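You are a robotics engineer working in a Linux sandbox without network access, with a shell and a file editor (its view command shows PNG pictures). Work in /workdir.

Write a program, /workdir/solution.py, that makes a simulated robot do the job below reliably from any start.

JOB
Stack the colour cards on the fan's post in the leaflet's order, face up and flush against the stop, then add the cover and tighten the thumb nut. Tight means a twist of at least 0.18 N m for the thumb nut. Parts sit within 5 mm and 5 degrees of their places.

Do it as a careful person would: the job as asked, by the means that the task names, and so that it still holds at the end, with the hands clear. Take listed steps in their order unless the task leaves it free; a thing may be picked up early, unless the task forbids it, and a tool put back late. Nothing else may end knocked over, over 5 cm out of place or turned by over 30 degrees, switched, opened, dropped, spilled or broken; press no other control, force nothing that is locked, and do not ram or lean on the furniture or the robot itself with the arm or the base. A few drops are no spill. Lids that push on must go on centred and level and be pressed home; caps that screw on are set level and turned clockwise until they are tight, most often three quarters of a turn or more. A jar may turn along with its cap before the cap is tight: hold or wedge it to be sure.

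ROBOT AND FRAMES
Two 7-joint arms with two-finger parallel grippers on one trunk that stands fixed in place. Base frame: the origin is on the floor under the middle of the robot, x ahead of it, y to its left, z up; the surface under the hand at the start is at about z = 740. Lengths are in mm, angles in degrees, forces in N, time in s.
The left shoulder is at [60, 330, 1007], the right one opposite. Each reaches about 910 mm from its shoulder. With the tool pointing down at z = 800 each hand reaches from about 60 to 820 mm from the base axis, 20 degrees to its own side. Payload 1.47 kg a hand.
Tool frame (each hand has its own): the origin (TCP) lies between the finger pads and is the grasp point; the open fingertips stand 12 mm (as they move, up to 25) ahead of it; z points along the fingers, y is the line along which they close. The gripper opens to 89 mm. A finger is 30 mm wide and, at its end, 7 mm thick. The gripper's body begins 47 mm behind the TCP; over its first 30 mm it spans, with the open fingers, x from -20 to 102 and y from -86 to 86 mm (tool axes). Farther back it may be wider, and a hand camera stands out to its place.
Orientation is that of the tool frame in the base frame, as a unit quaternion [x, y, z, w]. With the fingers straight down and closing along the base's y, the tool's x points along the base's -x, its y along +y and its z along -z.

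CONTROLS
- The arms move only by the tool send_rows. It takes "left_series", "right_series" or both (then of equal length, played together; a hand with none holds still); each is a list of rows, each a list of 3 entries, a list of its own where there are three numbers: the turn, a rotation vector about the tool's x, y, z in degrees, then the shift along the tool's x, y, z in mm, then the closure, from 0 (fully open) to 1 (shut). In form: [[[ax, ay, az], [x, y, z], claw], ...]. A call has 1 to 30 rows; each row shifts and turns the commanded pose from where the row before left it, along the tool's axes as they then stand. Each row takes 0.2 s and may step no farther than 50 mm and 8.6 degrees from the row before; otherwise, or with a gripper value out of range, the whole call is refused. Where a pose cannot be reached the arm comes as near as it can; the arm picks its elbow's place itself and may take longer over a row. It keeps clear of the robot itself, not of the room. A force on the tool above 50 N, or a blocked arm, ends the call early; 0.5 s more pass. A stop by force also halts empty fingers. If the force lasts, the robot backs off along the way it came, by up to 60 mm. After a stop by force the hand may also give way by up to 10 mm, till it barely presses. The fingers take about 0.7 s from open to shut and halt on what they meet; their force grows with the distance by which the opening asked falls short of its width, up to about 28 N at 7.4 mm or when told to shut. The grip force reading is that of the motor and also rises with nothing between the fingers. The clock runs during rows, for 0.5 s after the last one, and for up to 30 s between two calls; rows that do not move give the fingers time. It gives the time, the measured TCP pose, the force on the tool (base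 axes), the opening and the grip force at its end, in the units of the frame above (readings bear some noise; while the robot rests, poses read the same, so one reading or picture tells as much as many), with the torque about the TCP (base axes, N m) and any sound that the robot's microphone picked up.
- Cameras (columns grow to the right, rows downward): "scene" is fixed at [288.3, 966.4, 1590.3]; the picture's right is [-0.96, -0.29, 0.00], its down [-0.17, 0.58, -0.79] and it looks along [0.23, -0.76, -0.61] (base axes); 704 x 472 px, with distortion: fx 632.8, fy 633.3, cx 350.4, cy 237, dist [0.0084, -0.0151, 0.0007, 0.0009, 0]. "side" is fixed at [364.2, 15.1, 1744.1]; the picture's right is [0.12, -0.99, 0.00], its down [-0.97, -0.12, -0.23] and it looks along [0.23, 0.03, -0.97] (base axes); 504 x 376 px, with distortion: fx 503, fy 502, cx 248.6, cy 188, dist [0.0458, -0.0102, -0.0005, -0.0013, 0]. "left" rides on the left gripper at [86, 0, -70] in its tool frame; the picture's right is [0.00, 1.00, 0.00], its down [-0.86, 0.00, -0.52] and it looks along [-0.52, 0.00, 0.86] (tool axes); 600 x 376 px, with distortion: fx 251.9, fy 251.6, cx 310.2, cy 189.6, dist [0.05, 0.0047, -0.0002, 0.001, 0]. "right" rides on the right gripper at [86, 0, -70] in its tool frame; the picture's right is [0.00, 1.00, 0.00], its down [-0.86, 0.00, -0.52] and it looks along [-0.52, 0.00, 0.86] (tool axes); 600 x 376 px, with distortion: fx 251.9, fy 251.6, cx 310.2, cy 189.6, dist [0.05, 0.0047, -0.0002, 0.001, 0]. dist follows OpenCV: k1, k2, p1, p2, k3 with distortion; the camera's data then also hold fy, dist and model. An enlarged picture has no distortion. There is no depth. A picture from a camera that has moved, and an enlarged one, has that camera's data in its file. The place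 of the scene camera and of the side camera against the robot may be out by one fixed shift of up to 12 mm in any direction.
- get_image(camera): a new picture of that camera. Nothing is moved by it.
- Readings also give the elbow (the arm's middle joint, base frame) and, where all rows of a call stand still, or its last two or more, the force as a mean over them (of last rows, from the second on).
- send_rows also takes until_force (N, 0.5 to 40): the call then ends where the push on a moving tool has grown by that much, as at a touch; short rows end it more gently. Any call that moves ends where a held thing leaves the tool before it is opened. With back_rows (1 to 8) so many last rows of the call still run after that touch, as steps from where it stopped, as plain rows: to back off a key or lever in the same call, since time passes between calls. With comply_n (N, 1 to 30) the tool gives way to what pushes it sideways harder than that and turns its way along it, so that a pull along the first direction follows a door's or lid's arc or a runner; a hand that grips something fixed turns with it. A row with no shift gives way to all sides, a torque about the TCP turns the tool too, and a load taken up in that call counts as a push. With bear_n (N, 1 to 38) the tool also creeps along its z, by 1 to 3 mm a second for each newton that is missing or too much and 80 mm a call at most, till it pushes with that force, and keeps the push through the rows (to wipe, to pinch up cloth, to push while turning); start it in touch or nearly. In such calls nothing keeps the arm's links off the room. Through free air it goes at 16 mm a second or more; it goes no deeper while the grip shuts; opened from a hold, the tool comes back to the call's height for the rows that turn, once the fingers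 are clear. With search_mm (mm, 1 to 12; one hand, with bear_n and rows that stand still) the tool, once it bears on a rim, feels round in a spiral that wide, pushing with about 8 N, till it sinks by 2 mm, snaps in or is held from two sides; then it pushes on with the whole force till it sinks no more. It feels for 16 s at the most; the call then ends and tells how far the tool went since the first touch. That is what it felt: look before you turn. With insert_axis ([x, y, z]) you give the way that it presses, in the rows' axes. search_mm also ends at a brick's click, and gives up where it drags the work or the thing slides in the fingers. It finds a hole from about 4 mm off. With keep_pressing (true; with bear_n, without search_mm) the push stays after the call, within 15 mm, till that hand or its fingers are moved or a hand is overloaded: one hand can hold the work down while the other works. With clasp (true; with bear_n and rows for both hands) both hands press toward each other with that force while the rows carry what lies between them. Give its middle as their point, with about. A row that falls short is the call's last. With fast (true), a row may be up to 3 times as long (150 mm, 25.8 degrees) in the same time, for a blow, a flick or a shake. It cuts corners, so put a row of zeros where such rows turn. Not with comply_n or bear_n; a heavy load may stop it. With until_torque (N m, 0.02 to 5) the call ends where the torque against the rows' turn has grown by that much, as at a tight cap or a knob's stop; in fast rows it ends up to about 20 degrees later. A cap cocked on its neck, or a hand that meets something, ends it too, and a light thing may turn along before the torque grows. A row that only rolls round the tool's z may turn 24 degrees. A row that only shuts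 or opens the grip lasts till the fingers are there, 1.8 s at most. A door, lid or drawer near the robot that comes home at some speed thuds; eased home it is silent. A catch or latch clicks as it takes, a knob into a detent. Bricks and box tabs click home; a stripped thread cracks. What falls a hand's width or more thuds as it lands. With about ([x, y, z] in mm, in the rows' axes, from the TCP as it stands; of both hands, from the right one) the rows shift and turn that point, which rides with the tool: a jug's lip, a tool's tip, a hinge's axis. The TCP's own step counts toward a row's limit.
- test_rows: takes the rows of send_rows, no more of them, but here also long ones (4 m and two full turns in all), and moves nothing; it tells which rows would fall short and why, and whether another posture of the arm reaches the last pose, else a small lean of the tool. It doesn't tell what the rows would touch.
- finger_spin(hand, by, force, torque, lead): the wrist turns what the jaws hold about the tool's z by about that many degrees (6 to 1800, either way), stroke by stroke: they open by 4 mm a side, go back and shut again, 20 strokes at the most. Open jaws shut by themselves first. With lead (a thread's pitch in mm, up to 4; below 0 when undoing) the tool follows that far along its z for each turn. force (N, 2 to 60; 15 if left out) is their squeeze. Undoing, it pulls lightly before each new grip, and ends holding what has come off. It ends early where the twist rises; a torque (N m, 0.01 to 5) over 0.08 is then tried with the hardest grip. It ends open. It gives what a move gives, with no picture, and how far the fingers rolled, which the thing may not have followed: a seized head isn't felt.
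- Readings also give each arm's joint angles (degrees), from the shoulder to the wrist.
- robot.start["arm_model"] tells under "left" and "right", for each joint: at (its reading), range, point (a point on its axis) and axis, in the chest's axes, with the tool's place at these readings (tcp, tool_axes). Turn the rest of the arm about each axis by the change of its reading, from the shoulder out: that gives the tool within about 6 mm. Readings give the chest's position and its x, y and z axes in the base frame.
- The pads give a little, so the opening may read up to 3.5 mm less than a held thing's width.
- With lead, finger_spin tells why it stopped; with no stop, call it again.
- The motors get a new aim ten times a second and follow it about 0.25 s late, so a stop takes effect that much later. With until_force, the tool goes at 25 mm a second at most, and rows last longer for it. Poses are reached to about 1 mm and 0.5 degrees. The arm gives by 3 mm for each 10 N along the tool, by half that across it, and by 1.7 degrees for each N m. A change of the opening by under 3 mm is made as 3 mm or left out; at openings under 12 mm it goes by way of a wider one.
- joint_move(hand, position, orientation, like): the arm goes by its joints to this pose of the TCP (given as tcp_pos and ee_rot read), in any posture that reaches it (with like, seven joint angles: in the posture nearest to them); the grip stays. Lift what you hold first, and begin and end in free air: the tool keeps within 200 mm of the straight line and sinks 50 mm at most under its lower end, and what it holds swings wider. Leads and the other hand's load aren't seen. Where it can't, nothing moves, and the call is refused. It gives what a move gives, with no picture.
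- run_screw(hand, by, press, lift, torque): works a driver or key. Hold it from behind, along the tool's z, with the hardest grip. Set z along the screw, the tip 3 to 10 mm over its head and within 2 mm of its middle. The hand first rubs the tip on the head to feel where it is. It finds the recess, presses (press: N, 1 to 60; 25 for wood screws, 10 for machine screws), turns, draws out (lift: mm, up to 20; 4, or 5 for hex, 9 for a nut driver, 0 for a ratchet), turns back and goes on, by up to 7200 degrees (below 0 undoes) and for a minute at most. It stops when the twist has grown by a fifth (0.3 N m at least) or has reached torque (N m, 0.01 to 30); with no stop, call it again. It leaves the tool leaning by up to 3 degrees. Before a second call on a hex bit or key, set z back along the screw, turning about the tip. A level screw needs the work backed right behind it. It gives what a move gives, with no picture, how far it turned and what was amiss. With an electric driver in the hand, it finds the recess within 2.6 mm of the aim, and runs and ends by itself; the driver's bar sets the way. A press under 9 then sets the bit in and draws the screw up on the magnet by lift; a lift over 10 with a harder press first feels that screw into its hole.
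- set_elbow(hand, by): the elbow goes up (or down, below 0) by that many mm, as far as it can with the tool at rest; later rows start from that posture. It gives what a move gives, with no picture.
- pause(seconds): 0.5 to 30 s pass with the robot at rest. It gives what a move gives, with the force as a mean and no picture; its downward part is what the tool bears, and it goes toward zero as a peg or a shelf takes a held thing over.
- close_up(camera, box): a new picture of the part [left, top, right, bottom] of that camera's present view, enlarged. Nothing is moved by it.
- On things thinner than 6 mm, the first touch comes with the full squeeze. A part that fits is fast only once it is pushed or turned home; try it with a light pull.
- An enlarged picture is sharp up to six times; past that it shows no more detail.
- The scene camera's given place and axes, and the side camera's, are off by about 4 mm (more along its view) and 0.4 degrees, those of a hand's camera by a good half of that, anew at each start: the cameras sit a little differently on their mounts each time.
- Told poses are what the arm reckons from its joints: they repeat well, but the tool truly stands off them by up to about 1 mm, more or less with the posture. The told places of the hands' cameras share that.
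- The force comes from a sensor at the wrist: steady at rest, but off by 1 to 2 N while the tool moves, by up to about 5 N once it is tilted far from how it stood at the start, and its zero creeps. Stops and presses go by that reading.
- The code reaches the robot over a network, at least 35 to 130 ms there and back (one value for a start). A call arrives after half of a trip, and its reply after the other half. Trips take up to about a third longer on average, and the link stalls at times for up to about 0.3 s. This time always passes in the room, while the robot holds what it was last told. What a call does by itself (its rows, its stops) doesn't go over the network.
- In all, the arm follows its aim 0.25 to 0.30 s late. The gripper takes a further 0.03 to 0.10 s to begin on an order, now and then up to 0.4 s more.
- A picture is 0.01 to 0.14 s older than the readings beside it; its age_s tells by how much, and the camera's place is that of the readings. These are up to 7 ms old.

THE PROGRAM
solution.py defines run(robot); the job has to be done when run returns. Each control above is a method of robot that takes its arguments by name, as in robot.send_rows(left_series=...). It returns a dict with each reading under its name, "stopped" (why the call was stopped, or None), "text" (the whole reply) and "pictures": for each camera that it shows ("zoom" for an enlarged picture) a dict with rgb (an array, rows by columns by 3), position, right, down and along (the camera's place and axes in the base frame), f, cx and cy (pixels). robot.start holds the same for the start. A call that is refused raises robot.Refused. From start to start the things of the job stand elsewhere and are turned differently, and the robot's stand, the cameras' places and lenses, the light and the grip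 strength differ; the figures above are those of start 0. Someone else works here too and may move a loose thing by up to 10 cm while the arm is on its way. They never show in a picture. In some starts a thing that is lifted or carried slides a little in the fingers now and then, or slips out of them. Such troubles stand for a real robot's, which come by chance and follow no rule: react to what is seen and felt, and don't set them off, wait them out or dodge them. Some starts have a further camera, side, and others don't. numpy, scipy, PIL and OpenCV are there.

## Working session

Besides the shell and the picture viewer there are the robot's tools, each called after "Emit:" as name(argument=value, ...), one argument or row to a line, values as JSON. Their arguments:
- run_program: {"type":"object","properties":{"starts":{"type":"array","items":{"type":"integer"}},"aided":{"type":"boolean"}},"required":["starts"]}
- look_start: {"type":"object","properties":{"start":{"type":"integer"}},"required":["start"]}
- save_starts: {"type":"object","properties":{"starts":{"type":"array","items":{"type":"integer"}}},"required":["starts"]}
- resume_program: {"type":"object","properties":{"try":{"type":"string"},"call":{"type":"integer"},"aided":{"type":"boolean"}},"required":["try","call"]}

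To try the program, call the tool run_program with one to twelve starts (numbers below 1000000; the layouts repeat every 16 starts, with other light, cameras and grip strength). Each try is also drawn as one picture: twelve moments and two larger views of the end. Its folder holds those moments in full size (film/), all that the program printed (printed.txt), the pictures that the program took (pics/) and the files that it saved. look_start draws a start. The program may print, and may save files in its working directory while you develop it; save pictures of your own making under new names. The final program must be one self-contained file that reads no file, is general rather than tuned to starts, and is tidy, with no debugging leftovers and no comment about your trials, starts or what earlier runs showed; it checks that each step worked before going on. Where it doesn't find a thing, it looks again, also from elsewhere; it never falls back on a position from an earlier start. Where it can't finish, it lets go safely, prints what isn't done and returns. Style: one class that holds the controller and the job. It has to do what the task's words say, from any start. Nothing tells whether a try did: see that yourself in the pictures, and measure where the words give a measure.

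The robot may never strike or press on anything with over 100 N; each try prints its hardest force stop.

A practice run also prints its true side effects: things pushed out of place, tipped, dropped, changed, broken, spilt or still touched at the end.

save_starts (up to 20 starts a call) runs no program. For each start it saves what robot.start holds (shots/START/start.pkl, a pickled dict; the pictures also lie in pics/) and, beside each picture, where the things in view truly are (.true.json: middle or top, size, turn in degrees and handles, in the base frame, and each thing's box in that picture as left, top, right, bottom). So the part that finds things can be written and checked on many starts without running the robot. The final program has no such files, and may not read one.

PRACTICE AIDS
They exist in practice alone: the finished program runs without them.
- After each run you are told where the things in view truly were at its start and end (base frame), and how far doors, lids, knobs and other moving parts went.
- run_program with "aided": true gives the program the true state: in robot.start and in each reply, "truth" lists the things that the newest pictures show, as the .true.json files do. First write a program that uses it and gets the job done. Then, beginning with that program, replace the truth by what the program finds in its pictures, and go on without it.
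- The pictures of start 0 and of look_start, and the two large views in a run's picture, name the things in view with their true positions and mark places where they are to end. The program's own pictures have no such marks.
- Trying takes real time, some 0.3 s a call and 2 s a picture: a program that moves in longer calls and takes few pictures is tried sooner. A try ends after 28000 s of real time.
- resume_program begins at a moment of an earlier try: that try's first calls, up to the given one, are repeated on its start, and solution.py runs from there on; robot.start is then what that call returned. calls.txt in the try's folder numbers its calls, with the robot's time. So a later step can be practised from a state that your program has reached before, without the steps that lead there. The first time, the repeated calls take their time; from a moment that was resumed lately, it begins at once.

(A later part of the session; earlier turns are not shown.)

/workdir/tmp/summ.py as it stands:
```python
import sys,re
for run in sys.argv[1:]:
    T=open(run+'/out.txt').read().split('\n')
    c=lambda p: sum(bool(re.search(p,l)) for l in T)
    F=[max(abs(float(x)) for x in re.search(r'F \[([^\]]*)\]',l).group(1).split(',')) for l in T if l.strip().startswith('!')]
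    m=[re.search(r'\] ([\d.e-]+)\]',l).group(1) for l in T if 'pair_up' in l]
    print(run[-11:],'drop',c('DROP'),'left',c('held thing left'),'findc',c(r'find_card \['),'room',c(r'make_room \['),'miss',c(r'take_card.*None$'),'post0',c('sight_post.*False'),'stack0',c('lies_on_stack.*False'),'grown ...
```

Emit:
run_program(
  starts=[64,65,66,67,68,69,70,71,72,73,74,75],
)

```text
start 64: the program ran to its end; ended at 653 s after 379 calls; force stops 0; side effects: none; picture: runs/031_start64/film.png
truly, at the start (base frame, mm): blue colour card middle [554.0, -205.0, 763.0], turned -90.0 degrees; teal colour card middle [626.0, 245.0, 763.0], turned -90.0 degrees; green colour card middle [698.0, -205.0, 763.0], turned -90.0 degrees; yellow colour card middle [482.0, 245.0, 763.0], turned -90.0 degrees; orange colour card middle [698.0, 245.0, 763.0], turned -90.0 degrees; red colour card middle [626.0, -205.0, 763.0], turned -90.0 degrees; pink colour card middle [554.0, 245.0, 763.0], turned -90.0 degrees; grey colour card middle [482.0, -205.0, 763.0], turned -90.0 degrees; fan cover middle [685.0, 20.0, 763.0], turned -90.0 degrees; thumb nut middle [512.0, 49.0, 759.0], turned -96.0 degrees; fan back middle [580.0, 20.0, 779.0], turned -90.0 degrees; colour fan board middle [590.0, 20.0, 750.0], turned -90.0 degrees
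truly, at the end (base frame, mm): blue colour card middle [580.0, 20.0, 763.0], turned -90.0 degrees; teal colour card middle [580.0, 20.0, 767.0], turned -90.0 degrees; green colour card middle [580.0, 19.0, 771.0], turned -90.0 degrees; yellow colour card middle [580.0, 19.0, 775.0], turned -90.0 degrees; orange colour card middle [581.0, 19.0, 779.0], turned -90.0 degrees; red colour card middle [581.0, 20.0, 783.0], turned -90.0 degrees; pink colour card middle [580.0, 20.0, 787.0], turned -90.0 degrees; grey colour card middle [581.0, 19.0, 791.0], turned -90.0 degrees; fan cover middle [581.0, 20.0, 795.0], turned -90.0 degrees; thumb nut middle [580.0, 80.0, 804.0], turned -126.0 degrees; grey t-shirt middle [552.0, 548.0, 781.0], its own corners (two of the hem, then the upper outer ends) [[684.0, 547.0, 743.0], [537.0, 524.0, 742.0], [649.0, 653.0, 741.0], [637.0, 482.0, 741.0]], the middle of its top edge [423.0, 573.0, 747.0], 13% lying open; fan back middle [581.0, 20.0, 779.0], turned -90.0 degrees

start 65: the program ran to its end; ended at 626 s after 365 calls; force stops 0; side effects: none; picture: runs/031_start65/film.png
truly, at the start (base frame, mm): blue colour card middle [504.0, -305.0, 763.0], turned -90.0 degrees; teal colour card middle [576.0, 145.0, 763.0], turned -90.0 degrees; green colour card middle [648.0, -305.0, 763.0], turned -90.0 degrees; yellow colour card middle [432.0, 145.0, 763.0], turned -90.0 degrees; orange colour card middle [648.0, 145.0, 763.0], turned -90.0 degrees; red colour card middle [576.0, -305.0, 763.0], turned -90.0 degrees; pink colour card middle [504.0, 145.0, 763.0], turned -90.0 degrees; grey colour card middle [432.0, -305.0, 763.0], turned -90.0 degrees; fan cover middle [635.0, -80.0, 763.0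], turned -90.0 degrees; thumb nut middle [451.0, -187.0, 759.0], turned -114.0 degrees; fan back middle [530.0, -80.0, 779.0], turned -90.0 degrees; colour fan board middle [540.0, -80.0, 750.0], turned -90.0 degrees
truly, at the end (base frame, mm): blue colour card middle [530.0, -81.0, 763.0], turned -90.0 degrees; teal colour card middle [530.0, -80.0, 767.0], turned -90.0 degrees; green colour card middle [530.0, -80.0, 771.0], turned -90.0 degrees; yellow colour card middle [530.0, -80.0, 775.0], turned -90.0 degrees; orange colour card middle [530.0, -80.0, 779.0], turned -90.0 degrees; red colour card middle [530.0, -80.0, 783.0], turned -90.0 degrees; pink colour card middle [530.0, -80.0, 787.0], turned -90.0 degrees; grey colour card middle [530.0, -80.0, 791.0], turned -90.0 degrees; fan cover middle [530.0, -80.0, 795.0], turned -90.0 degrees; thumb nut middle [530.0, -20.0, 804.0], turned -156.0 degrees; grey t-shirt middle [502.0, 448.0, 781.0], its own corners (two of the hem, then the upper outer ends) [[634.0, 447.0, 743.0], [487.0, 424.0, 742.0], [599.0, 553.0, 741.0], [588.0, 382.0, 741.0]], the middle of its top edge [373.0, 473.0, 747.0], 13% lying open; fan back middle [530.0, -80.0, 779.0], turned -90.0 degrees; colour fan board middle [540.0, -80.0, 750.0], turned -90.0 degrees

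start 66: the program ran to its end; ended at 660 s after 368 calls; force stops 0; side effects: none; picture: runs/031_start66/film.png
truly, at the start (base frame, mm): blue colour card middle [604.0, -155.0, 763.0], turned -90.0 degrees; teal colour card middle [676.0, 295.0, 763.0], turned -90.0 degrees; green colour card middle [748.0, -155.0, 763.0], turned -90.0 degrees; yellow colour card middle [532.0, 295.0, 763.0], turned -90.0 degrees; orange colour card middle [748.0, 295.0, 763.0], turned -90.0 degrees; red colour card middle [676.0, -155.0, 763.0], turned -90.0 degrees; pink colour card middle [604.0, 295.0, 763.0], turned -90.0 degrees; grey colour card middle [532.0, -155.0, 763.0], turned -90.0 degrees; fan cover middle [735.0, 70.0, 763.0], turned -90.0 degrees; thumb nut middle [499.0, 86.0, 759.0], turned 139.0 degrees; fan back middle [630.0, 70.0, 779.0], turned -90.0 degrees; colour fan board middle [640.0, 70.0, 750.0], turned -90.0 degrees
truly, at the end (base frame, mm): blue colour card middle [630.0, 69.0, 763.0], turned -90.0 degrees; teal colour card middle [630.0, 69.0, 767.0], turned -90.0 degrees; green colour card middle [630.0, 69.0, 771.0], turned -90.0 degrees; yellow colour card middle [630.0, 69.0, 775.0], turned -90.0 degrees; orange colour card middle [630.0, 69.0, 779.0], turned -90.0 degrees; red colour card middle [630.0, 69.0, 783.0], turned -90.0 degrees; pink colour card middle [630.0, 69.0, 787.0], turned -90.0 degrees; grey colour card middle [630.0, 69.0, 791.0], turned -90.0 degrees; fan cover middle [630.0, 69.0, 795.0], turned -90.0 degrees; thumb nut middle [630.0, 129.0, 804.0], turned 113.0 degrees; grey t-shirt middle [603.0, 598.0, 781.0], its own corners (two of the hem, then the upper outer ends) [[734.0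, 597.0, 743.0], [587.0, 574.0, 742.0], [700.0, 702.0, 741.0], [688.0, 531.0, 741.0]], the middle of its top edge [473.0, 623.0, 747.0], 13% lying open

start 67: the program ran to its end; ended at 686 s after 405 calls; force stops 0; side effects: none; picture: runs/031_start67/film.png
truly, at the start (base frame, mm): blue colour card middle [504.0, -205.0, 763.0], turned -90.0 degrees; teal colour card middle [576.0, 245.0, 763.0], turned -90.0 degrees; green colour card middle [648.0, -205.0, 763.0], turned -90.0 degrees; yellow colour card middle [432.0, 245.0, 763.0], turned -90.0 degrees; orange colour card middle [648.0, 245.0, 763.0], turned -90.0 degrees; red colour card middle [576.0, -205.0, 763.0], turned -90.0 degrees; pink colour card middle [504.0, 245.0, 763.0], turned -90.0 degrees; grey colour card middle [432.0, -205.0, 763.0], turned -90.0 degrees; fan cover middle [635.0, 20.0, 763.0], turned -90.0 degrees; thumb nut middle [379.0, -25.0, 750.0], turned -32.0 degrees; fan back middle [530.0, 20.0, 779.0], turned -90.0 degrees; colour fan board middle [540.0, 20.0, 750.0], turned -90.0 degrees; grey t-shirt middle [502.0, 548.0, 781.0], its own corners (two of the hem, then the upper outer ends) [[634.0, 547.0, 743.0], [487.0, 524.0, 742.0], [599.0, 653.0, 741.0], [587.0, 482.0, 741.0]], the middle of its top edge [373.0, 573.0, 747.0], 13% lying open
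truly, at the end (base frame, mm): blue colour card middle [531.0, 20.0, 763.0], turned -90.0 degrees; teal colour card middle [531.0, 21.0, 767.0], turned -90.0 degrees; green colour card middle [531.0, 21.0, 771.0], turned -90.0 degrees; yellow colour card middle [531.0, 21.0, 775.0], turned -90.0 degrees; orange colour card middle [531.0, 21.0, 779.0], turned -90.0 degrees; red colour card middle [531.0, 21.0, 783.0], turned -90.0 degrees; pink colour card middle [531.0, 21.0, 787.0], turned -90.0 degrees; grey colour card middle [531.0, 21.0, 791.0], turned -90.0 degrees; fan cover middle [531.0, 20.0, 795.0], turned -90.0 degrees; thumb nut middle [530.0, 80.0, 804.0], turned 84.0 degrees; grey t-shirt middle [502.0, 548.0, 781.0], its own corners (two of the hem, then the upper outer ends) [[634.0, 547.0, 743.0], [487.0, 524.0, 742.0], [599.0, 653.0, 741.0], [587.0, 482.0, 741.0]], the middle of its top edge [373.0, 573.0, 747.0], 13% lying open; fan back middle [531.0, 20.0, 779.0], turned -90.0 degrees; colour fan board middle [540.0, 20.0, 750.0], turned -90.0 degrees

start 68: the program ran to its end; ended at 721 s after 410 calls; force stops 0; side effects: none; picture: runs/031_start68/film.png
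truly, at the start (base frame, mm): blue colour card middle [604.0, -205.0, 763.0], turned -90.0 degrees; teal colour card middle [676.0, 245.0, 763.0], turned -90.0 degrees; green colour card middle [748.0, -205.0, 763.0], turned -90.0 degrees; yellow colour card middle [532.0, 245.0, 763.0], turned -90.0 degrees; orange colour card middle [748.0, 245.0, 763.0], turned -90.0 degrees; red colour card middle [676.0, -205.0, 763.0], turned -90.0 degrees; pink colour card middle [604.0, 245.0, 763.0], turned -90.0 degrees; grey colour card middle [532.0, -205.0, 763.0], turned -90.0 degrees; fan cover middle [735.0, 20.0, 763.0], turned -90.0 degrees; thumb nut middle [564.0, -77.0, 759.0], turned 54.0 degrees; grey t-shirt middle [602.0, 548.0, 781.0], its own corners (two of the hem, then the upper outer ends) [[734.0, 547.0, 743.0], [587.0, 524.0, 742.0], [699.0, 653.0, 741.0], [687.0, 482.0, 741.0]], the middle of its top edge [473.0, 573.0, 747.0], 13% lying open
truly, at the end (base frame, mm): blue colour card middle [631.0, 20.0, 763.0], turned -89.0 degrees; teal colour card middle [631.0, 20.0, 767.0], turned -89.0 degrees; green colour card middle [631.0, 19.0, 771.0], turned -89.0 degrees; yellow colour card middle [631.0, 20.0, 775.0], turned -89.0 degrees; orange colour card middle [631.0, 20.0, 779.0], turned -89.0 degrees; red colour card middle [631.0, 20.0, 783.0], turned -89.0 degrees; pink colour card middle [631.0, 19.0, 787.0], turned -89.0 degrees; grey colour card middle [631.0, 20.0, 791.0], turned -89.0 degrees; fan cover middle [631.0, 20.0, 795.0], turned -89.0 degrees; thumb nut middle [630.0, 80.0, 804.0], turned 37.0 degrees; grey t-shirt middle [602.0, 548.0, 781.0], its own corners (two of the hem, then the upper outer ends) [[734.0, 547.0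, 743.0], [587.0, 524.0, 742.0], [699.0, 653.0, 741.0], [687.0, 482.0, 741.0]], the middle of its top edge [473.0, 573.0, 747.0], 13% lying open

start 69: the program ran to its end; ended at 617 s after 367 calls; force stops 0; side effects: none; picture: runs/031_start69/film.png
truly, at the start (base frame, mm): blue colour card middle [604.0, -105.0, 763.0], turned -90.0 degrees; teal colour card middle [676.0, 345.0, 763.0], turned -90.0 degrees; green colour card middle [748.0, -105.0, 763.0], turned -90.0 degrees; yellow colour card middle [532.0, 345.0, 763.0], turned -90.0 degrees; orange colour card middle [748.0, 345.0, 763.0], turned -90.0 degrees; red colour card middle [676.0, -105.0, 763.0], turned -90.0 degrees; pink colour card middle [604.0, 345.0, 763.0], turned -90.0 degrees; grey colour card middle [532.0, -105.0, 763.0], turned -90.0 degrees; fan cover middle [735.0, 120.0, 763.0], turned -90.0 degrees; thumb nut middle [496.0, 60.0, 759.0], turned 10.0 degrees; fan back middle [630.0, 120.0, 779.0], turned -90.0 degrees; colour fan board middle [640.0, 120.0, 750.0], turned -90.0 degrees
truly, at the end (base frame, mm): blue colour card middle [631.0, 121.0, 763.0], turned -90.0 degrees; teal colour card middle [631.0, 121.0, 767.0], turned -90.0 degrees; green colour card middle [631.0, 121.0, 771.0], turned -90.0 degrees; yellow colour card middle [631.0, 121.0, 775.0], turned -90.0 degrees; orange colour card middle [631.0, 121.0, 779.0], turned -90.0 degrees; red colour card middle [631.0, 121.0, 783.0], turned -90.0 degrees; pink colour card middle [631.0, 121.0, 787.0], turned -90.0 degrees; grey colour card middle [631.0, 121.0, 791.0], turned -90.0 degrees; fan cover middle [631.0, 121.0, 795.0], turned -90.0 degrees; thumb nut middle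 [630.0, 181.0, 804.0], turned -15.0 degrees; grey t-shirt middle [602.0, 648.0, 781.0], its own corners (two of the hem, then the upper outer ends) [[734.0, 647.0, 743.0], [587.0, 624.0, 742.0], [699.0, 753.0, 741.0], [687.0, 582.0, 741.0]], the middle of its top edge [473.0, 673.0, 747.0], 13% lying open

start 70: the program ran to its end; ended at 637 s after 380 calls; force stops 0; side effects: none; picture: runs/031_start70/film.png
truly, at the start (base frame, mm): blue colour card middle [454.0, -155.0, 763.0], turned -90.0 degrees; teal colour card middle [526.0, 295.0, 763.0], turned -90.0 degrees; green colour card middle [598.0, -155.0, 763.0], turned -90.0 degrees; yellow colour card middle [382.0, 295.0, 763.0], turned -90.0 degrees; orange colour card middle [598.0, 295.0, 763.0], turned -90.0 degrees; red colour card middle [526.0, -155.0, 763.0], turned -90.0 degrees; pink colour card middle [454.0, 295.0, 763.0], turned -90.0 degrees; grey colour card middle [382.0, -155.0, 763.0], turned -90.0 degrees; fan cover middle [585.0, 70.0, 763.0], turned -90.0 degrees; thumb nut middle [348.0, 13.0, 759.0], turned -142.0 degrees; fan back middle [480.0, 70.0, 779.0], turned -90.0 degrees; colour fan board middle [490.0, 70.0, 750.0], turned -90.0 degrees; leaflet middle [774.0, -19.0, 873.0], turned -85.0 degrees
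truly, at the end (base frame, mm): blue colour card middle [480.0, 69.0, 763.0], turned -90.0 degrees; teal colour card middle [480.0, 69.0, 767.0], turned -90.0 degrees; green colour card middle [480.0, 69.0, 771.0], turned -90.0 degrees; yellow colour card middle [480.0, 69.0, 775.0], turned -90.0 degrees; orange colour card middle [480.0, 69.0, 779.0], turned -90.0 degrees; red colour card middle [480.0, 69.0, 783.0], turned -90.0 degrees; pink colour card middle [480.0, 69.0, 787.0], turned -90.0 degrees; grey colour card middle [480.0, 69.0, 791.0], turned -90.0 degrees; fan cover middle [480.0, 69.0, 795.0], turned -90.0 degrees; thumb nut middle [480.0, 130.0, 804.0], turned -167.0 degrees; grey t-shirt middle [453.0, 598.0, 781.0], its own corners (two of the hem, then the upper outer ends) [[584.0, 597.0, 743.0], [437.0, 574.0, 742.0], [550.0, 702.0, 741.0], [538.0, 531.0, 741.0]], the middle of its top edge [323.0, 623.0, 747.0], 13% lying open; fan back middle [480.0, 70.0, 779.0], turned -90.0 degrees; colour fan board middle [490.0, 70.0, 750.0], turned -90.0 degrees; leaflet middle [774.0, -19.0, 873.0], turned -85.0 degrees

start 71: the program ran to its end; ended at 657 s after 375 calls; force stops 0; side effects: none; picture: runs/031_start71/film.png
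truly, at the start (base frame, mm): blue colour card middle [604.0, -255.0, 763.0], turned -90.0 degrees; teal colour card middle [676.0, 195.0, 763.0], turned -90.0 degrees; green colour card middle [748.0, -255.0, 763.0], turned -90.0 degrees; yellow colour card middle [532.0, 195.0, 763.0], turned -90.0 degrees; orange colour card middle [748.0, 195.0, 763.0], turned -90.0 degrees; red colour card middle [676.0, -255.0, 763.0], turned -90.0 degrees; pink colour card middle [604.0, 195.0, 763.0], turned -90.0 degrees; grey colour card middle [532.0, -255.0, 763.0], turned -90.0 degrees; fan cover middle [735.0, -30.0, 763.0], turned -90.0 degrees; thumb nut middle [506.0, -59.0, 759.0], turned 166.0 degrees; fan back middle [630.0, -30.0, 779.0], turned -90.0 degrees; colour fan board middle [640.0, -30.0, 750.0], turned -90.0 degrees; grey t-shirt middle [602.0, 498.0, 781.0], its own corners (two of the hem, then the upper outer ends) [[734.0, 497.0, 743.0], [587.0, 474.0, 742.0], [699.0, 603.0, 741.0], [687.0, 432.0, 741.0]], the middle of its top edge [473.0, 523.0, 747.0], 13% lying open
truly, at the end (base frame, mm): blue colour card middle [630.0, -30.0, 763.0], turned -90.0 degrees; teal colour card middle [630.0, -30.0, 767.0], turned -90.0 degrees; green colour card middle [630.0, -30.0, 771.0], turned -90.0 degrees; yellow colour card middle [631.0, -30.0, 775.0], turned -90.0 degrees; orange colour card middle [630.0, -30.0, 779.0], turned -90.0 degrees; red colour card middle [630.0, -30.0, 783.0], turned -90.0 degrees; pink colour card middle [630.0, -30.0, 787.0], turned -90.0 degrees; grey colour card middle [630.0, -30.0, 791.0], turned -90.0 degrees; fan cover middle [630.0, -30.0, 795.0], turned -90.0 degrees; thumb nut middle [630.0, 30.0, 804.0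], turned 133.0 degrees; grey t-shirt middle [602.0, 498.0, 781.0], its own corners (two of the hem, then the upper outer ends) [[734.0, 497.0, 743.0], [587.0, 474.0, 742.0], [699.0, 603.0, 741.0], [687.0, 432.0, 741.0]], the middle of its top edge [473.0, 523.0, 747.0], 13% lying open

start 72: the program ran to its end; ended at 677 s after 388 calls; force stops 0; side effects: none; picture: runs/031_start72/film.png
truly, at the start (base frame, mm): blue colour card middle [604.0, -205.0, 763.0], turned -90.0 degrees; teal colour card middle [676.0, 245.0, 763.0], turned -90.0 degrees; green colour card middle [748.0, -205.0, 763.0], turned -90.0 degrees; yellow colour card middle [532.0, 245.0, 763.0], turned -90.0 degrees; orange colour card middle [748.0, 245.0, 763.0], turned -90.0 degrees; red colour card middle [676.0, -205.0, 763.0], turned -90.0 degrees; pink colour card middle [604.0, 245.0, 763.0], turned -90.0 degrees; grey colour card middle [532.0, -205.0, 763.0], turned -90.0 degrees; fan cover middle [735.0, 20.0, 763.0], turned -90.0 degrees; thumb nut middle [512.0, -80.0, 759.0], turned 89.0 degrees; fan back middle [630.0, 20.0, 779.0], turned -90.0 degrees; colour fan board middle [640.0, 20.0, 750.0], turned -90.0 degrees
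truly, at the end (base frame, mm): blue colour card middle [630.0, 20.0, 763.0], turned -89.0 degrees; teal colour card middle [630.0, 20.0, 767.0], turned -89.0 degrees; green colour card middle [630.0, 20.0, 771.0], turned -89.0 degrees; yellow colour card middle [630.0, 20.0, 775.0], turned -89.0 degrees; orange colour card middle [630.0, 20.0, 779.0], turned -89.0 degrees; red colour card middle [630.0, 20.0, 783.0], turned -89.0 degrees; pink colour card middle [630.0, 19.0, 787.0], turned -89.0 degrees; grey colour card middle [630.0, 20.0, 791.0], turned -89.0 degrees; fan cover middle [630.0, 20.0, 795.0], turned -89.0 degrees; thumb nut middle [630.0, 80.0, 804.0], turned 56.0 degrees; grey t-shirt middle [602.0, 548.0, 781.0], its own corners (two of the hem, then the upper outer ends) [[734.0, 547.0, 743.0], [587.0, 524.0, 742.0], [699.0, 653.0, 741.0], [687.0, 482.0, 741.0]], the middle of its top edge [473.0, 573.0, 747.0], 13% lying open

start 73: the program ran to its end; ended at 728 s after 407 calls; force stops 0; side effects: none; picture: runs/031_start73/film.png
truly, at the start (base frame, mm): blue colour card middle [554.0, -205.0, 763.0], turned -90.0 degrees; teal colour card middle [626.0, 245.0, 763.0], turned -90.0 degrees; green colour card middle [698.0, -205.0, 763.0], turned -90.0 degrees; yellow colour card middle [482.0, 245.0, 763.0], turned -90.0 degrees; orange colour card middle [698.0, 245.0, 763.0], turned -90.0 degrees; red colour card middle [626.0, -205.0, 763.0], turned -90.0 degrees; pink colour card middle [554.0, 245.0, 763.0], turned -90.0 degrees; grey colour card middle [482.0, -205.0, 763.0], turned -90.0 degrees; fan cover middle [685.0, 20.0, 763.0], turned -90.0 degrees; thumb nut middle [455.0, 39.0, 759.0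], turned 159.0 degrees; fan back middle [580.0, 20.0, 779.0], turned -90.0 degrees; colour fan board middle [590.0, 20.0, 750.0], turned -90.0 degrees
truly, at the end (base frame, mm): blue colour card middle [581.0, 20.0, 763.0], turned -89.0 degrees; teal colour card middle [581.0, 20.0, 767.0], turned -89.0 degrees; green colour card middle [581.0, 20.0, 771.0], turned -89.0 degrees; yellow colour card middle [581.0, 20.0, 775.0], turned -89.0 degrees; orange colour card middle [581.0, 20.0, 779.0], turned -89.0 degrees; red colour card middle [581.0, 20.0, 783.0], turned -89.0 degrees; pink colour card middle [581.0, 20.0, 787.0], turned -89.0 degrees; grey colour card middle [581.0, 20.0, 791.0], turned -89.0 degrees; fan cover middle [581.0, 20.0, 795.0], turned -89.0 degrees; thumb nut middle [581.0, 80.0, 804.0], turned 126.0 degrees; grey t-shirt middle [552.0, 548.0, 781.0], its own corners (two of the hem, then the upper outer ends) [[684.0, 547.0, 743.0], [537.0, 524.0, 742.0], [649.0, 653.0, 741.0], [637.0, 482.0, 741.0]], the middle of its top edge [423.0, 573.0, 747.0], 13% lying open; fan back middle [580.0, 20.0, 779.0], turned -90.0 degrees

start 74: the program ran to its end; ended at 637 s after 379 calls; force stops 0; side effects: none; picture: runs/031_start74/film.png
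truly, at the start (base frame, mm): blue colour card middle [504.0, -305.0, 763.0], turned -90.0 degrees; teal colour card middle [576.0, 145.0, 763.0], turned -90.0 degrees; green colour card middle [648.0, -305.0, 763.0], turned -90.0 degrees; yellow colour card middle [432.0, 145.0, 763.0], turned -90.0 degrees; orange colour card middle [648.0, 145.0, 763.0], turned -90.0 degrees; red colour card middle [576.0, -305.0, 763.0], turned -90.0 degrees; pink colour card middle [504.0, 145.0, 763.0], turned -90.0 degrees; grey colour card middle [432.0, -305.0, 763.0], turned -90.0 degrees; fan cover middle [635.0, -80.0, 763.0], turned -90.0 degrees; thumb nut middle [425.0, -124.0, 759.0], turned 19.0 degrees; fan back middle [530.0, -80.0, 779.0], turned -90.0 degrees; colour fan board middle [540.0, -80.0, 750.0], turned -90.0 degrees
truly, at the end (base frame, mm): blue colour card middle [531.0, -81.0, 763.0], turned -90.0 degrees; teal colour card middle [531.0, -80.0, 767.0], turned -90.0 degrees; green colour card middle [531.0, -80.0, 771.0], turned -90.0 degrees; yellow colour card middle [531.0, -80.0, 775.0], turned -90.0 degrees; orange colour card middle [531.0, -81.0, 779.0], turned -90.0 degrees; red colour card middle [531.0, -80.0, 783.0], turned -90.0 degrees; pink colour card middle [531.0, -80.0, 787.0], turned -90.0 degrees; grey colour card middle [531.0, -80.0, 791.0], turned -90.0 degrees; fan cover middle [531.0, -80.0, 795.0], turned -90.0 degrees; thumb nut middle [531.0, -20.0, 804.0], turned -22.0 degrees; grey t-shirt middle [502.0, 448.0, 781.0], its own corners (two of the hem, then the upper outer ends) [[634.0, 447.0, 743.0], [487.0, 424.0, 742.0], [599.0, 553.0, 741.0], [588.0, 382.0, 741.0]], the middle of its top edge [373.0, 473.0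, 747.0], 13% lying open; fan back middle [531.0, -80.0, 779.0], turned -90.0 degrees; colour fan board middle [540.0, -80.0, 750.0], turned -90.0 degrees

start 75: the program ran to its end; ended at 608 s after 357 calls; force stops 0; side effects: none; picture: runs/031_start75/film.png
truly, at the start (base frame, mm): blue colour card middle [504.0, -305.0, 763.0], turned -90.0 degrees; teal colour card middle [576.0, 145.0, 763.0], turned -90.0 degrees; green colour card middle [648.0, -305.0, 763.0], turned -90.0 degrees; yellow colour card middle [432.0, 145.0, 763.0], turned -90.0 degrees; orange colour card middle [648.0, 145.0, 763.0], turned -90.0 degrees; red colour card middle [576.0, -305.0, 763.0], turned -90.0 degrees; pink colour card middle [504.0, 145.0, 763.0], turned -90.0 degrees; grey colour card middle [432.0, -305.0, 763.0], turned -90.0 degrees; fan cover middle [635.0, -80.0, 763.0], turned -90.0 degrees; thumb nut middle [460.0, -103.0, 759.0], turned -93.0 degrees; fan back middle [530.0, -80.0, 779.0], turned -90.0 degrees; colour fan board middle [540.0, -80.0, 750.0], turned -90.0 degrees; grey t-shirt middle [502.0, 448.0, 781.0], its own corners (two of the hem, then the upper outer ends) [[634.0, 447.0, 743.0], [487.0, 424.0, 742.0], [599.0, 553.0, 741.0], [588.0, 382.0, 741.0]], the middle of its top edge [373.0, 473.0, 747.0], 13% lying open
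truly, at the end (base frame, mm): blue colour card middle [531.0, -81.0, 763.0], turned -90.0 degrees; teal colour card middle [531.0, -80.0, 767.0], turned -90.0 degrees; green colour card middle [531.0, -81.0, 771.0], turned -90.0 degrees; yellow colour card middle [531.0, -80.0, 775.0], turned -90.0 degrees; orange colour card middle [531.0, -80.0, 779.0], turned -90.0 degrees; red colour card middle [531.0, -81.0, 783.0], turned -90.0 degrees; pink colour card middle [531.0, -80.0, 787.0], turned -90.0 degrees; grey colour card middle [531.0, -80.0, 791.0], turned -90.0 degrees; fan cover middle [531.0, -80.0, 795.0], turned -90.0 degrees; thumb nut middle [531.0, -20.0, 804.0], turned -133.0 degrees; grey t-shirt middle [502.0, 448.0, 781.0], its own corners (two of the hem, then the upper outer ends) [[634.0, 447.0, 743.0], [487.0, 424.0, 742.0], [599.0, 553.0, 741.0], [588.0, 382.0, 741.0]], the middle of its top edge [373.0, 473.0, 747.0], 13% lying open; fan back middle [531.0, -80.0, 779.0], turned -90.0 degrees; colour fan board middle [540.0, -80.0, 750.0], turned -90.0 degrees
```

```bash
cd /workdir && python3 tmp/summ.py runs/031_*; cat runs/031_*/printed.txt | head; grep -h "spin\|resists" runs/031_*/out.txt | cut -c1-170 | head -60
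```

```text
031_start64 drop 0 left 0 findc 0 room 0 miss 0 post0 0 stack0 0 grown 0 fan0 0 nutf 1 nut0 0 cen0 0 pinch 4 block 0 short 0 sheets 2 margin ['0.0191'] Fmax 1.3
031_start65 drop 0 left 0 findc 0 room 0 miss 0 post0 0 stack0 0 grown 0 fan0 0 nutf 1 nut0 0 cen0 0 pinch 4 block 0 short 0 sheets 2 margin ['0.0163'] Fmax 1.3
031_start66 drop 0 left 0 findc 0 room 0 miss 0 post0 0 stack0 0 grown 0 fan0 0 nutf 1 nut0 0 cen0 0 pinch 4 block 0 short 0 sheets 2 margin ['0.0162'] Fmax 0.8
031_start67 drop 0 left 0 findc 0 room 0 miss 0 post0 0 stack0 0 grown 0 fan0 0 nutf 2 nut0 0 cen0 0 pinch 4 block 0 short 0 sheets 2 margin ['0.0152'] Fmax 1.2
031_start68 drop 0 left 0 findc 0 room 0 miss 0 post0 0 stack0 0 grown 0 fan0 2 nutf 1 nut0 0 cen0 0 pinch 4 block 0 short 0 sheets 2 margin ['0.0131'] Fmax 2.2
031_start69 drop 0 left 0 findc 0 room 0 miss 0 post0 0 stack0 0 grown 0 fan0 0 nutf 1 nut0 0 cen0 0 pinch 4 block 0 short 0 sheets 2 margin ['0.0166'] Fmax 0.9
031_start70 drop 0 left 0 findc 0 room 0 miss 0 post0 0 stack0 0 grown 0 fan0 0 nutf 1 nut0 0 cen0 0 pinch 4 block 0 short 0 sheets 2 margin ['0.0213'] Fmax 1.5
031_start71 drop 0 left 0 findc 0 room 0 miss 0 post0 0 stack0 0 grown 0 fan0 0 nutf 1 nut0 0 cen0 0 pinch 4 block 0 short 0 sheets 2 margin ['0.0168'] Fmax 0.8
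031_start72 drop 0 left 0 findc 0 room 0 miss 0 post0 0 stack0 0 grown 0 fan0 0 nutf 1 nut0 0 cen0 0 pinch 4 block 0 short 0 sheets 2 margin ['0.0169'] Fmax 1.0
031_start73 drop 0 left 0 findc 0 room 0 miss 0 post0 0 stack0 0 grown 0 fan0 2 nutf 1 nut0 0 cen0 0 pinch 4 block 0 short 0 sheets 2 margin ['0.0204'] Fmax 1.0
031_start74 drop 0 left 0 findc 0 room 0 miss 0 post0 0 stack0 0 grown 0 fan0 1 nutf 1 nut0 0 cen0 0 pinch 4 block 0 short 0 sheets 2 margin ['0.021'] Fmax 0.7
031_start75 drop 0 left 0 findc 0 room 0 miss 0 post0 0 stack0 0 grown 0 fan0 0 nutf 1 nut0 0 cen0 0 pinch 4 block 0 short 0 sheets 2 margin ['0.0201'] Fmax 0.8
 spin 550.7 None 1120.0 7 [579.6, 80.1, 827.4] [-0.2, -0.2, 0.8]
 spin 613.2 None 900.0 6 [579.5, 78.9, 825.6] [0.6, -0.3, 0.7]
 spin 639.6 the twist at the wrist rose to the torque asked for 100.0 3 [579.9, 79.7, 823.9] [0.1, -0.2, 0.6]
 resists[right] -> True
 spin 520.4 None 1140.0 7 [528.4, -19.7, 827.6] [0.3, -0.3, 0.7]
 spin 583.5 None 900.0 6 [529.6, -20.6, 824.2] [0.3, -0.8, 0.2]
 spin 612.6 the twist at the wrist rose to the torque asked for 117.0 3 [530.4, -21.0, 824.4] [0.1, -0.8, 0.9]
 resists[right] -> True
 spin 558.3 None 1200.0 7 [629.3, 129.5, 826.8] [-0.1, 0.0, 0.3]
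 spin 620.7 None 890.0 6 [629.8, 130.3, 824.1] [0.1, 0.2, 0.1]
 spin 646.1 the twist at the wrist rose to the torque asked for 10.0 2 [629.9, 131.0, 824.5] [0.4, 0.2, 0.6]
 resists[left] -> True
 spin 591.2 None 1130.0 7 [530.5, 79.9, 826.4] [-0.9, 0.1, -0.4]
 spin 673.1 the twist at the wrist rose to the torque asked for 993.0 8 [529.9, 80.5, 825.4] [-0.5, -0.3, -0.5]
 resists[right] -> True
 spin 613.9 None 1120.0 7 [629.8, 80.7, 828.1] [0.4, 0.1, 0.1]
 spin 679.5 None 900.0 6 [629.6, 80.4, 825.8] [0.2, -0.2, 0.2]
 spin 708.1 the twist at the wrist rose to the torque asked for 84.0 3 [629.7, 80.2, 824.4] [0.5, -0.2, 0.1]
 resists[right] -> True
 spin 517.4 None 1190.0 7 [630.2, 180.3, 826.8] [0.4, 0.5, 0.2]
 spin 579.3 None 900.0 6 [630.2, 179.6, 824.8] [0.1, 0.9, 0.4]
 spin 603.0 the twist at the wrist rose to the torque asked for 1.0 2 [630.8, 180.0, 825.2] [-0.2, 0.8, 0.5]
 resists[left] -> True
 spin 536.0 None 1210.0 7 [480.0, 129.6, 826.7] [-1.0, -0.6, 0.2]
 spin 598.9 None 900.0 6 [479.1, 129.7, 824.2] [-0.7, -0.2, 0.2]
 spin 621.6 the twist at the wrist rose to the torque asked for 1.0 2 [478.7, 130.7, 823.8] [-0.5, -0.5, -0.1]
 resists[left] -> True
 spin 547.4 None 1130.0 7 [630.2, 28.4, 827.4] [0.2, -0.4, 0.1]
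 spin 610.7 None 900.0 6 [631.2, 29.2, 824.9] [0.2, 0.0, 0.1]
 spin 637.6 the twist at the wrist rose to the torque asked for 67.0 3 [631.0, 29.1, 822.2] [0.2, -0.4, 0.0]
 resists[right] -> True
 spin 575.2 None 1120.0 7 [632.0, 80.0, 829.3] [0.2, 0.1, 0.3]
 spin 637.9 None 900.0 6 [631.6, 79.0, 823.7] [0.1, -0.2, 0.2]
 spin 663.1 the twist at the wrist rose to the torque asked for 85.0 3 [632.1, 79.7, 825.2] [0.2, -0.3, 0.3]
 resists[right] -> True
 spin 629.0 None 1120.0 7 [579.5, 80.4, 828.5] [0.3, -0.3, 0.9]
 spin 712.0 the twist at the wrist rose to the torque asked for 978.0 8 [582.0, 80.2, 826.1] [0.4, -0.4, 0.8]
 resists[right] -> True
 spin 529.7 None 1140.0 7 [531.4, -19.7, 828.0] [0.3, 0.3, 0.1]
 spin 594.3 None 900.0 6 [530.6, -20.2, 826.2] [0.4, 0.2, 0.5]
 spin 623.1 the twist at the wrist rose to the torque asked for 123.0 3 [531.4, -20.2, 825.7] [0.4, 0.4, 0.0]
 resists[right] -> True
 spin 503.9 None 1140.0 7 [529.5, -19.4, 827.3] [0.0, 0.1, 0.2]
 spin 566.8 None 900.0 6 [529.8, -19.5, 825.8] [-0.2, 0.1, 0.1]
 spin 594.2 the twist at the wrist rose to the torque asked for 85.0 3 [530.2, -19.8, 824.1] [-0.1, 0.2, -0.2]
 resists[right] -> True
```

View /workdir/runs/031_start68/film.png

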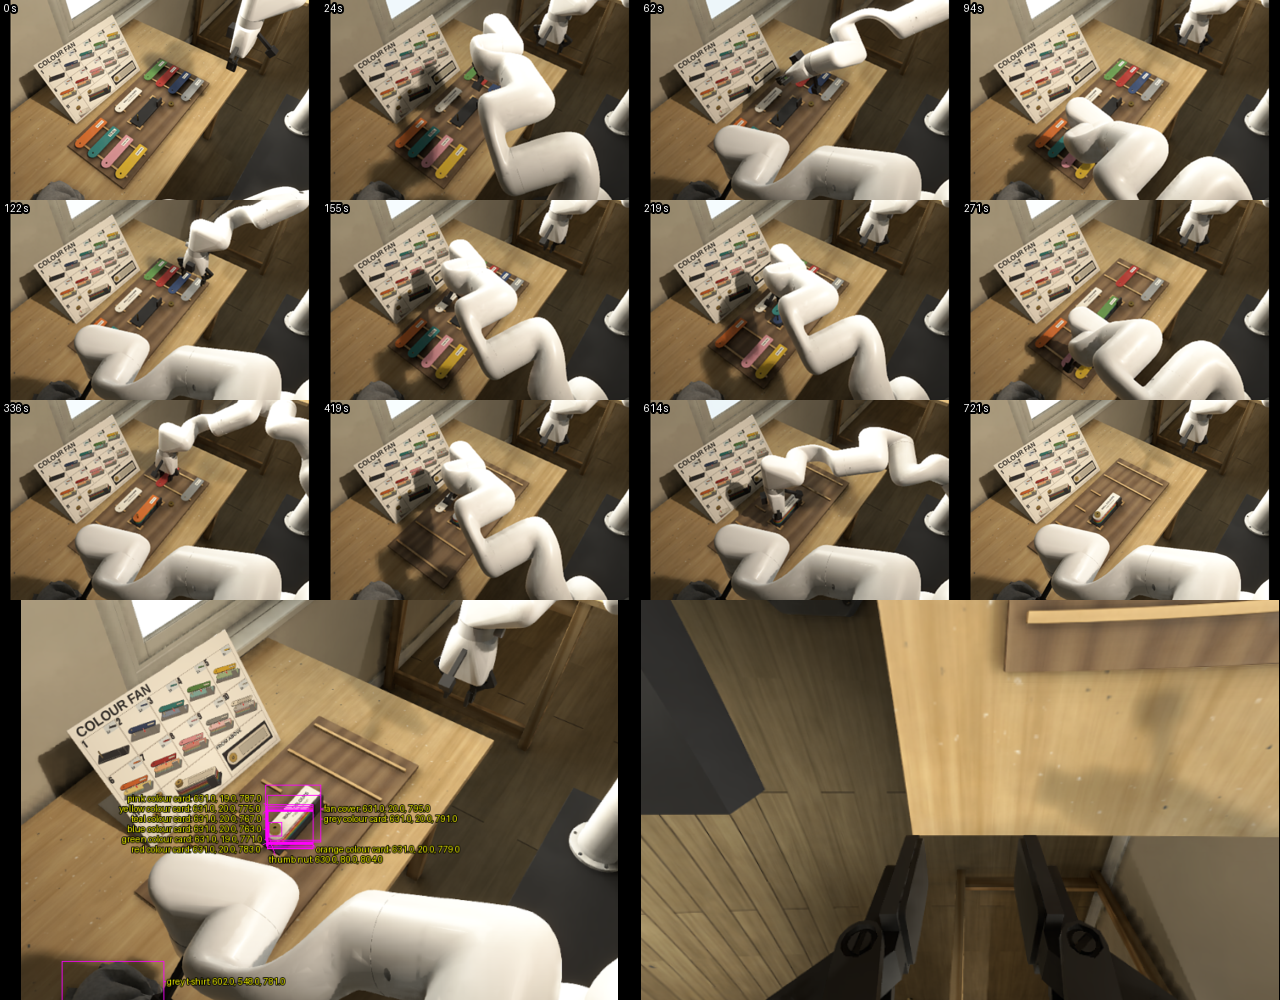

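```bash
cd /workdir && for s in 68 73 74; do echo == $s; grep -n -B3 -A3 "measure_fan.*False" runs/031_start$s/out.txt | cut -c1-190 | head -40; done
```

```text
== 68
5-  #2 scene
6-   #3 left
7-   .best_fit -> fit<628.6 86.9 762.5 h90.3 t0.0> s0.60 [0.66 0.51 0.   0.  ] v1.00
8:  measure_fan[[left right] 8] -> False fan<637.8 90.5 761.0 h90.2 t0.0>
9-   #4 left
10-   .best_fit -> fit<631.5 -41.2 761.6 h-89.8 t0.0> s0.51 [0.72 0.09 0.   0.  ] v1.00
11:  measure_fan[[left right] 8] -> False fan<629.0 -42.7 761.0 h-90.4 t0.0>
12-  #5 left
13-  #6 left
14-  #7 right
== 73
5-  #2 scene
6-   #3 right
7-   .best_fit -> fit<581.1 76.7 760.3 h89.1 t0.0> s0.47 [0.59 0.21 0.   0.  ] v1.00
8:  measure_fan[[left right] 8] -> False fan<569.2 70.9 761.0 h89.1 t0.0>
9-   #4 right
10-   .best_fit -> fit<579.3 -42.0 760.0 h-90.2 t0.0> s0.55 [0.83 0.03 0.   0.  ] v1.00
11:  measure_fan[[left right] 8] -> False fan<567.1 -49.1 761.0 h-90.5 t0.0>
12-  #5 left
13-  #6 left
14-   #7 left
== 74
53- calibrate -> None mount [ 2.09  4.09 -2.46]
54-  #15 right
55-  .best_fit -> fit<531.6 -19.6 760.3 h89.8 t0.0> s0.68 [0.81 0.41 0.   0.  ] v1.00
56: measure_fan[{'left': 1.0, 'right': -1.0} 6] -> False fan<527.7 -21.9 758.2 h90.0 t0.0>
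57- find_fan [] t=116
58-  #16 right
59-  #17 left
```

```bash
cd /workdir && sed -n 1,26p runs/031_start68/out.txt | cut -c1-170; sed -n 1,22p runs/031_start73/out.txt | cut -c1-170;  sed -n 53,76p runs/031_start74/out.txt | cut -c1-170; grep -h -B1 "measure_fan" runs/03[1]_*/out.txt runs/028_*/out.txt | grep best_fit | awk '{print $8,$9,$10}' | tr '\n' '|'
```

```text
prepare [] t=0
 find_fan [] t=0
  #0 right
  #1 left
  #2 scene
   #3 left
   .best_fit -> fit<628.6 86.9 762.5 h90.3 t0.0> s0.60 [0.66 0.51 0.   0.  ] v1.00
  measure_fan[[left right] 8] -> False fan<637.8 90.5 761.0 h90.2 t0.0>
   #4 left
   .best_fit -> fit<631.5 -41.2 761.6 h-89.8 t0.0> s0.51 [0.72 0.09 0.   0.  ] v1.00
  measure_fan[[left right] 8] -> False fan<629.0 -42.7 761.0 h-90.4 t0.0>
  #5 left
  #6 left
  #7 right
  #8 left
   #9 left
   .best_fit -> fit<629.0 82.7 761.8 h90.4 t0.0> s0.77 [0.87 0.59 0.   0.  ] v1.00
  measure_fan[[left right] 8] -> True fan<629.0 82.7 761.8 h90.4 t0.0>
 find_fan -> None fan<629.0 82.7 761.8 h90.4 t0.0>
 #10 right
 .find_sheet -> fit<829.7 34.7 746.9 h-93.3 t61.3> s0.89 [0.91 0.94 0.   0.  ] v0.94
 #11 right
 .find_sheet -> fit<829.4 34.4 746.1 h-93.0 t61.5> s0.82 [0.77 1.   0.   0.  ] v0.94
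 find_cards [[[-0.02 -0.1   0.08  0.  ] [-0.13 -0.07  0.1   0.  ] [-0.09  0.1   0.1   0.  ] [0.06 0.23 0.15 0.  ] [0.19 0.22 0.12 0.  ] [0.26 0.16 0.09 0.  ] [0.09 0.04 0
  #12 right
  .cards_in -> [<531.6 -144.9 765.9 h89.7 t0.0> <675.5 -145.7 764.9 h89.8 t0.0> <603.4 -145.2 766.1 h89.8 t0.0> <747.0 -145.5 765.6 h89.9 t0.0>]
prepare [] t=0
 find_fan [] t=0
  #0 right
  #1 left
  #2 scene
   #3 right
   .best_fit -> fit<581.1 76.7 760.3 h89.1 t0.0> s0.47 [0.59 0.21 0.   0.  ] v1.00
  measure_fan[[left right] 8] -> False fan<569.2 70.9 761.0 h89.1 t0.0>
   #4 right
   .best_fit -> fit<579.3 -42.0 760.0 h-90.2 t0.0> s0.55 [0.83 0.03 0.   0.  ] v1.00
  measure_fan[[left right] 8] -> False fan<567.1 -49.1 761.0 h-90.5 t0.0>
  #5 left
  #6 left
   #7 left
   .best_fit -> fit<581.1 78.7 754.5 h90.3 t0.0> s0.73 [0.8 0.6 0.  0. ] v1.00
  measure_fan[[left right] 8] -> True fan<581.1 78.7 754.5 h90.3 t0.0>
 find_fan -> None fan<581.1 78.7 754.5 h90.3 t0.0>
 #8 right
 .find_sheet -> fit<799.6 25.6 743.4 h-80.3 t61.1> s0.87 [0.82 1.   0.   0.  ] v0.97
 #9 left
 .find_sheet -> fit<805.7 28.4 741.0 h-80.2 t61.5> s0.80 [0.8  0.85 0.   0.  ] v0.97
 find_cards [[[-0.02 -0.07  0.09  0.  ] [-0.11 -0.06  0.11  0.  ] [-0.08  0.08  0.11  0.  ] [0.06 0.21 0.15 0.  ] [0.19 0.23 0.12 0.  ] [0.26 0.16 0.09 0.  ] [0.1  0.04 0
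 calibrate -> None mount [ 2.09  4.09 -2.46]
  #15 right
  .best_fit -> fit<531.6 -19.6 760.3 h89.8 t0.0> s0.68 [0.81 0.41 0.   0.  ] v1.00
 measure_fan[{'left': 1.0, 'right': -1.0} 6] -> False fan<527.7 -21.9 758.2 h90.0 t0.0>
 find_fan [] t=116
  #16 right
  #17 left
   #18 right
   .best_fit -> fit<531.6 -19.8 760.3 h89.8 t0.0> s0.72 [0.81 0.55 0.   0.  ] v1.00
  measure_fan[[left right] 8] -> True fan<531.6 -19.8 760.3 h89.8 t0.0>
 find_fan -> None fan<531.6 -19.8 760.3 h89.8 t0.0>
  ! 142.2 right at <531.7 -69.8 786.6 h89.8 t179.8> aim <531.5 -69.8 771.1 h89.8 t180.0> op 20.3 F [0.1, 0.2, 0.7] stopped in row 11 (right hand): the force on the tool c
  ! 144.9 right at <532.0 -70.0 786.5 h89.8 t179.8> aim <531.5 -69.8 771.1 h89.8 t180.0> op 20.3 F [0.0, 0.0, 0.5] stopped in row 7 (right hand): the force on the tool ch
 feel[right [531.47 -69.77 760.28] 89.8] -> 761.1
  #19 right
  .best_fit -> fit<532.4 -19.4 761.1 h89.7 t0.0> s0.70 [0.69 0.71 0.   0.  ] v1.00
 measure_fan[[right] 3] -> True fan<532.4 -19.4 761.1 h89.7 t0.0>
prepare -> None
@@ prepare calls=82
stack_cards [] t=148
 add_card [card<500.5 -246.1 761.2 h89.8 t0.0>] t=148
  choose_grip[card<500.5 -246.1 761.2 h89.8 t0.0> []] -> [right 52 <-52.0 0.0 15.7 h0.0 t180.0>]
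   #20 right
   .fit_card -> fit<505.5 -245.8 763.2 h89.7 t0.1> s0.99 [1. 1. 1. 1.] v1.00
s0.77 [0.84 0.61|s0.84 [0.86 0.8|s0.72 [0.67 0.81|s0.84 [0.79 0.95|s0.80 [0.77 0.86|s0.79 [0.77 0.84|s0.72 [0.8 0.55|s0.73 [0.81 0.57|s0.69 [0.73 0.61|s0.72 [0.79 0.61|s0.75 [0.78 0.71|s0.70 [0.62 0.86|s0.60 [0.66 0.51|s0.51 [0.72 0.09|s0.77 [0.87 0.59|s0.78 [0.88 0.61|s0.69 [0.77 0.52|s0.77 [0.86 0.62|s0.81 [0.82 0.8|s0.83 [0.81 0.86|s0.79 [0.82 0.75|s0.81 [0.84 0.75|s0.73 [0.69 0.83|s0.78 [0.84 0.7|s0.80 [0.83 0.75|s0.74 [0.79 0.66|s0.75 [0.81 0.65|s0.89 [0.88 0.93|s0.79 [0.76 0.84|s0.47 [0.59 0.21|s0.55 [0.83 0.03|s0.73 [0.8 0.6|s0.79 [0.85 0.69|s0.63 [0.7 0.5|s0.73 [0.83 0.54|s0.68 [0.81 0.41|s0.72 [0.81 0.55|s0.70 [0.69 0.71|s0.78 [0.8 0.75|s0.83 [0.83 0.82|s0.79 [0.76 0.86|s0.79 [0.88 0.61|s0.75 [0.87 0.52|s0.75 [0.69 0.89|s0.87 [0.87 0.89|s0.86 [0.88 0.82|s0.80 [0.77 0.86|s0.71 [0.73 0.68|s0.67 [0.63 0.76|s0.66 [0.64 0.7|s0.79 [0.87 0.64|s0.82 [0.82 0.82|s0.73 [0.73 0.71|s0.75 [0.8 0.66|s0.77 [0.85 0.62|s0.69 [0.71 0.64|s0.64 [0.74 0.48|s0.67 [0.78 0.46|s0.64 [0.66 0.61|s0.79 [0.79 0.78|s0.78 [0.79 0.77|s0.81 [0.8 0.84|s0.77 [0.73 0.86|s0.84 [0.87 0.79|s0.77 [0.83 0.66|s0.73 [0.81 0.58|s0.72 [0.74 0.7|s0.72 [0.75 0.68|s0.76 [0.73 0.84|s0.81 [0.84 0.75|s0.81 [0.84 0.74|s0.74 [0.78 0.69|s0.78 [0.79 0.78|s0.80 [0.85 0.71|s0.70 [0.81 0.52|s0.71 [0.88 0.38|s0.68 [0.67 0.71|s0.62 [0.57 0.73|
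```

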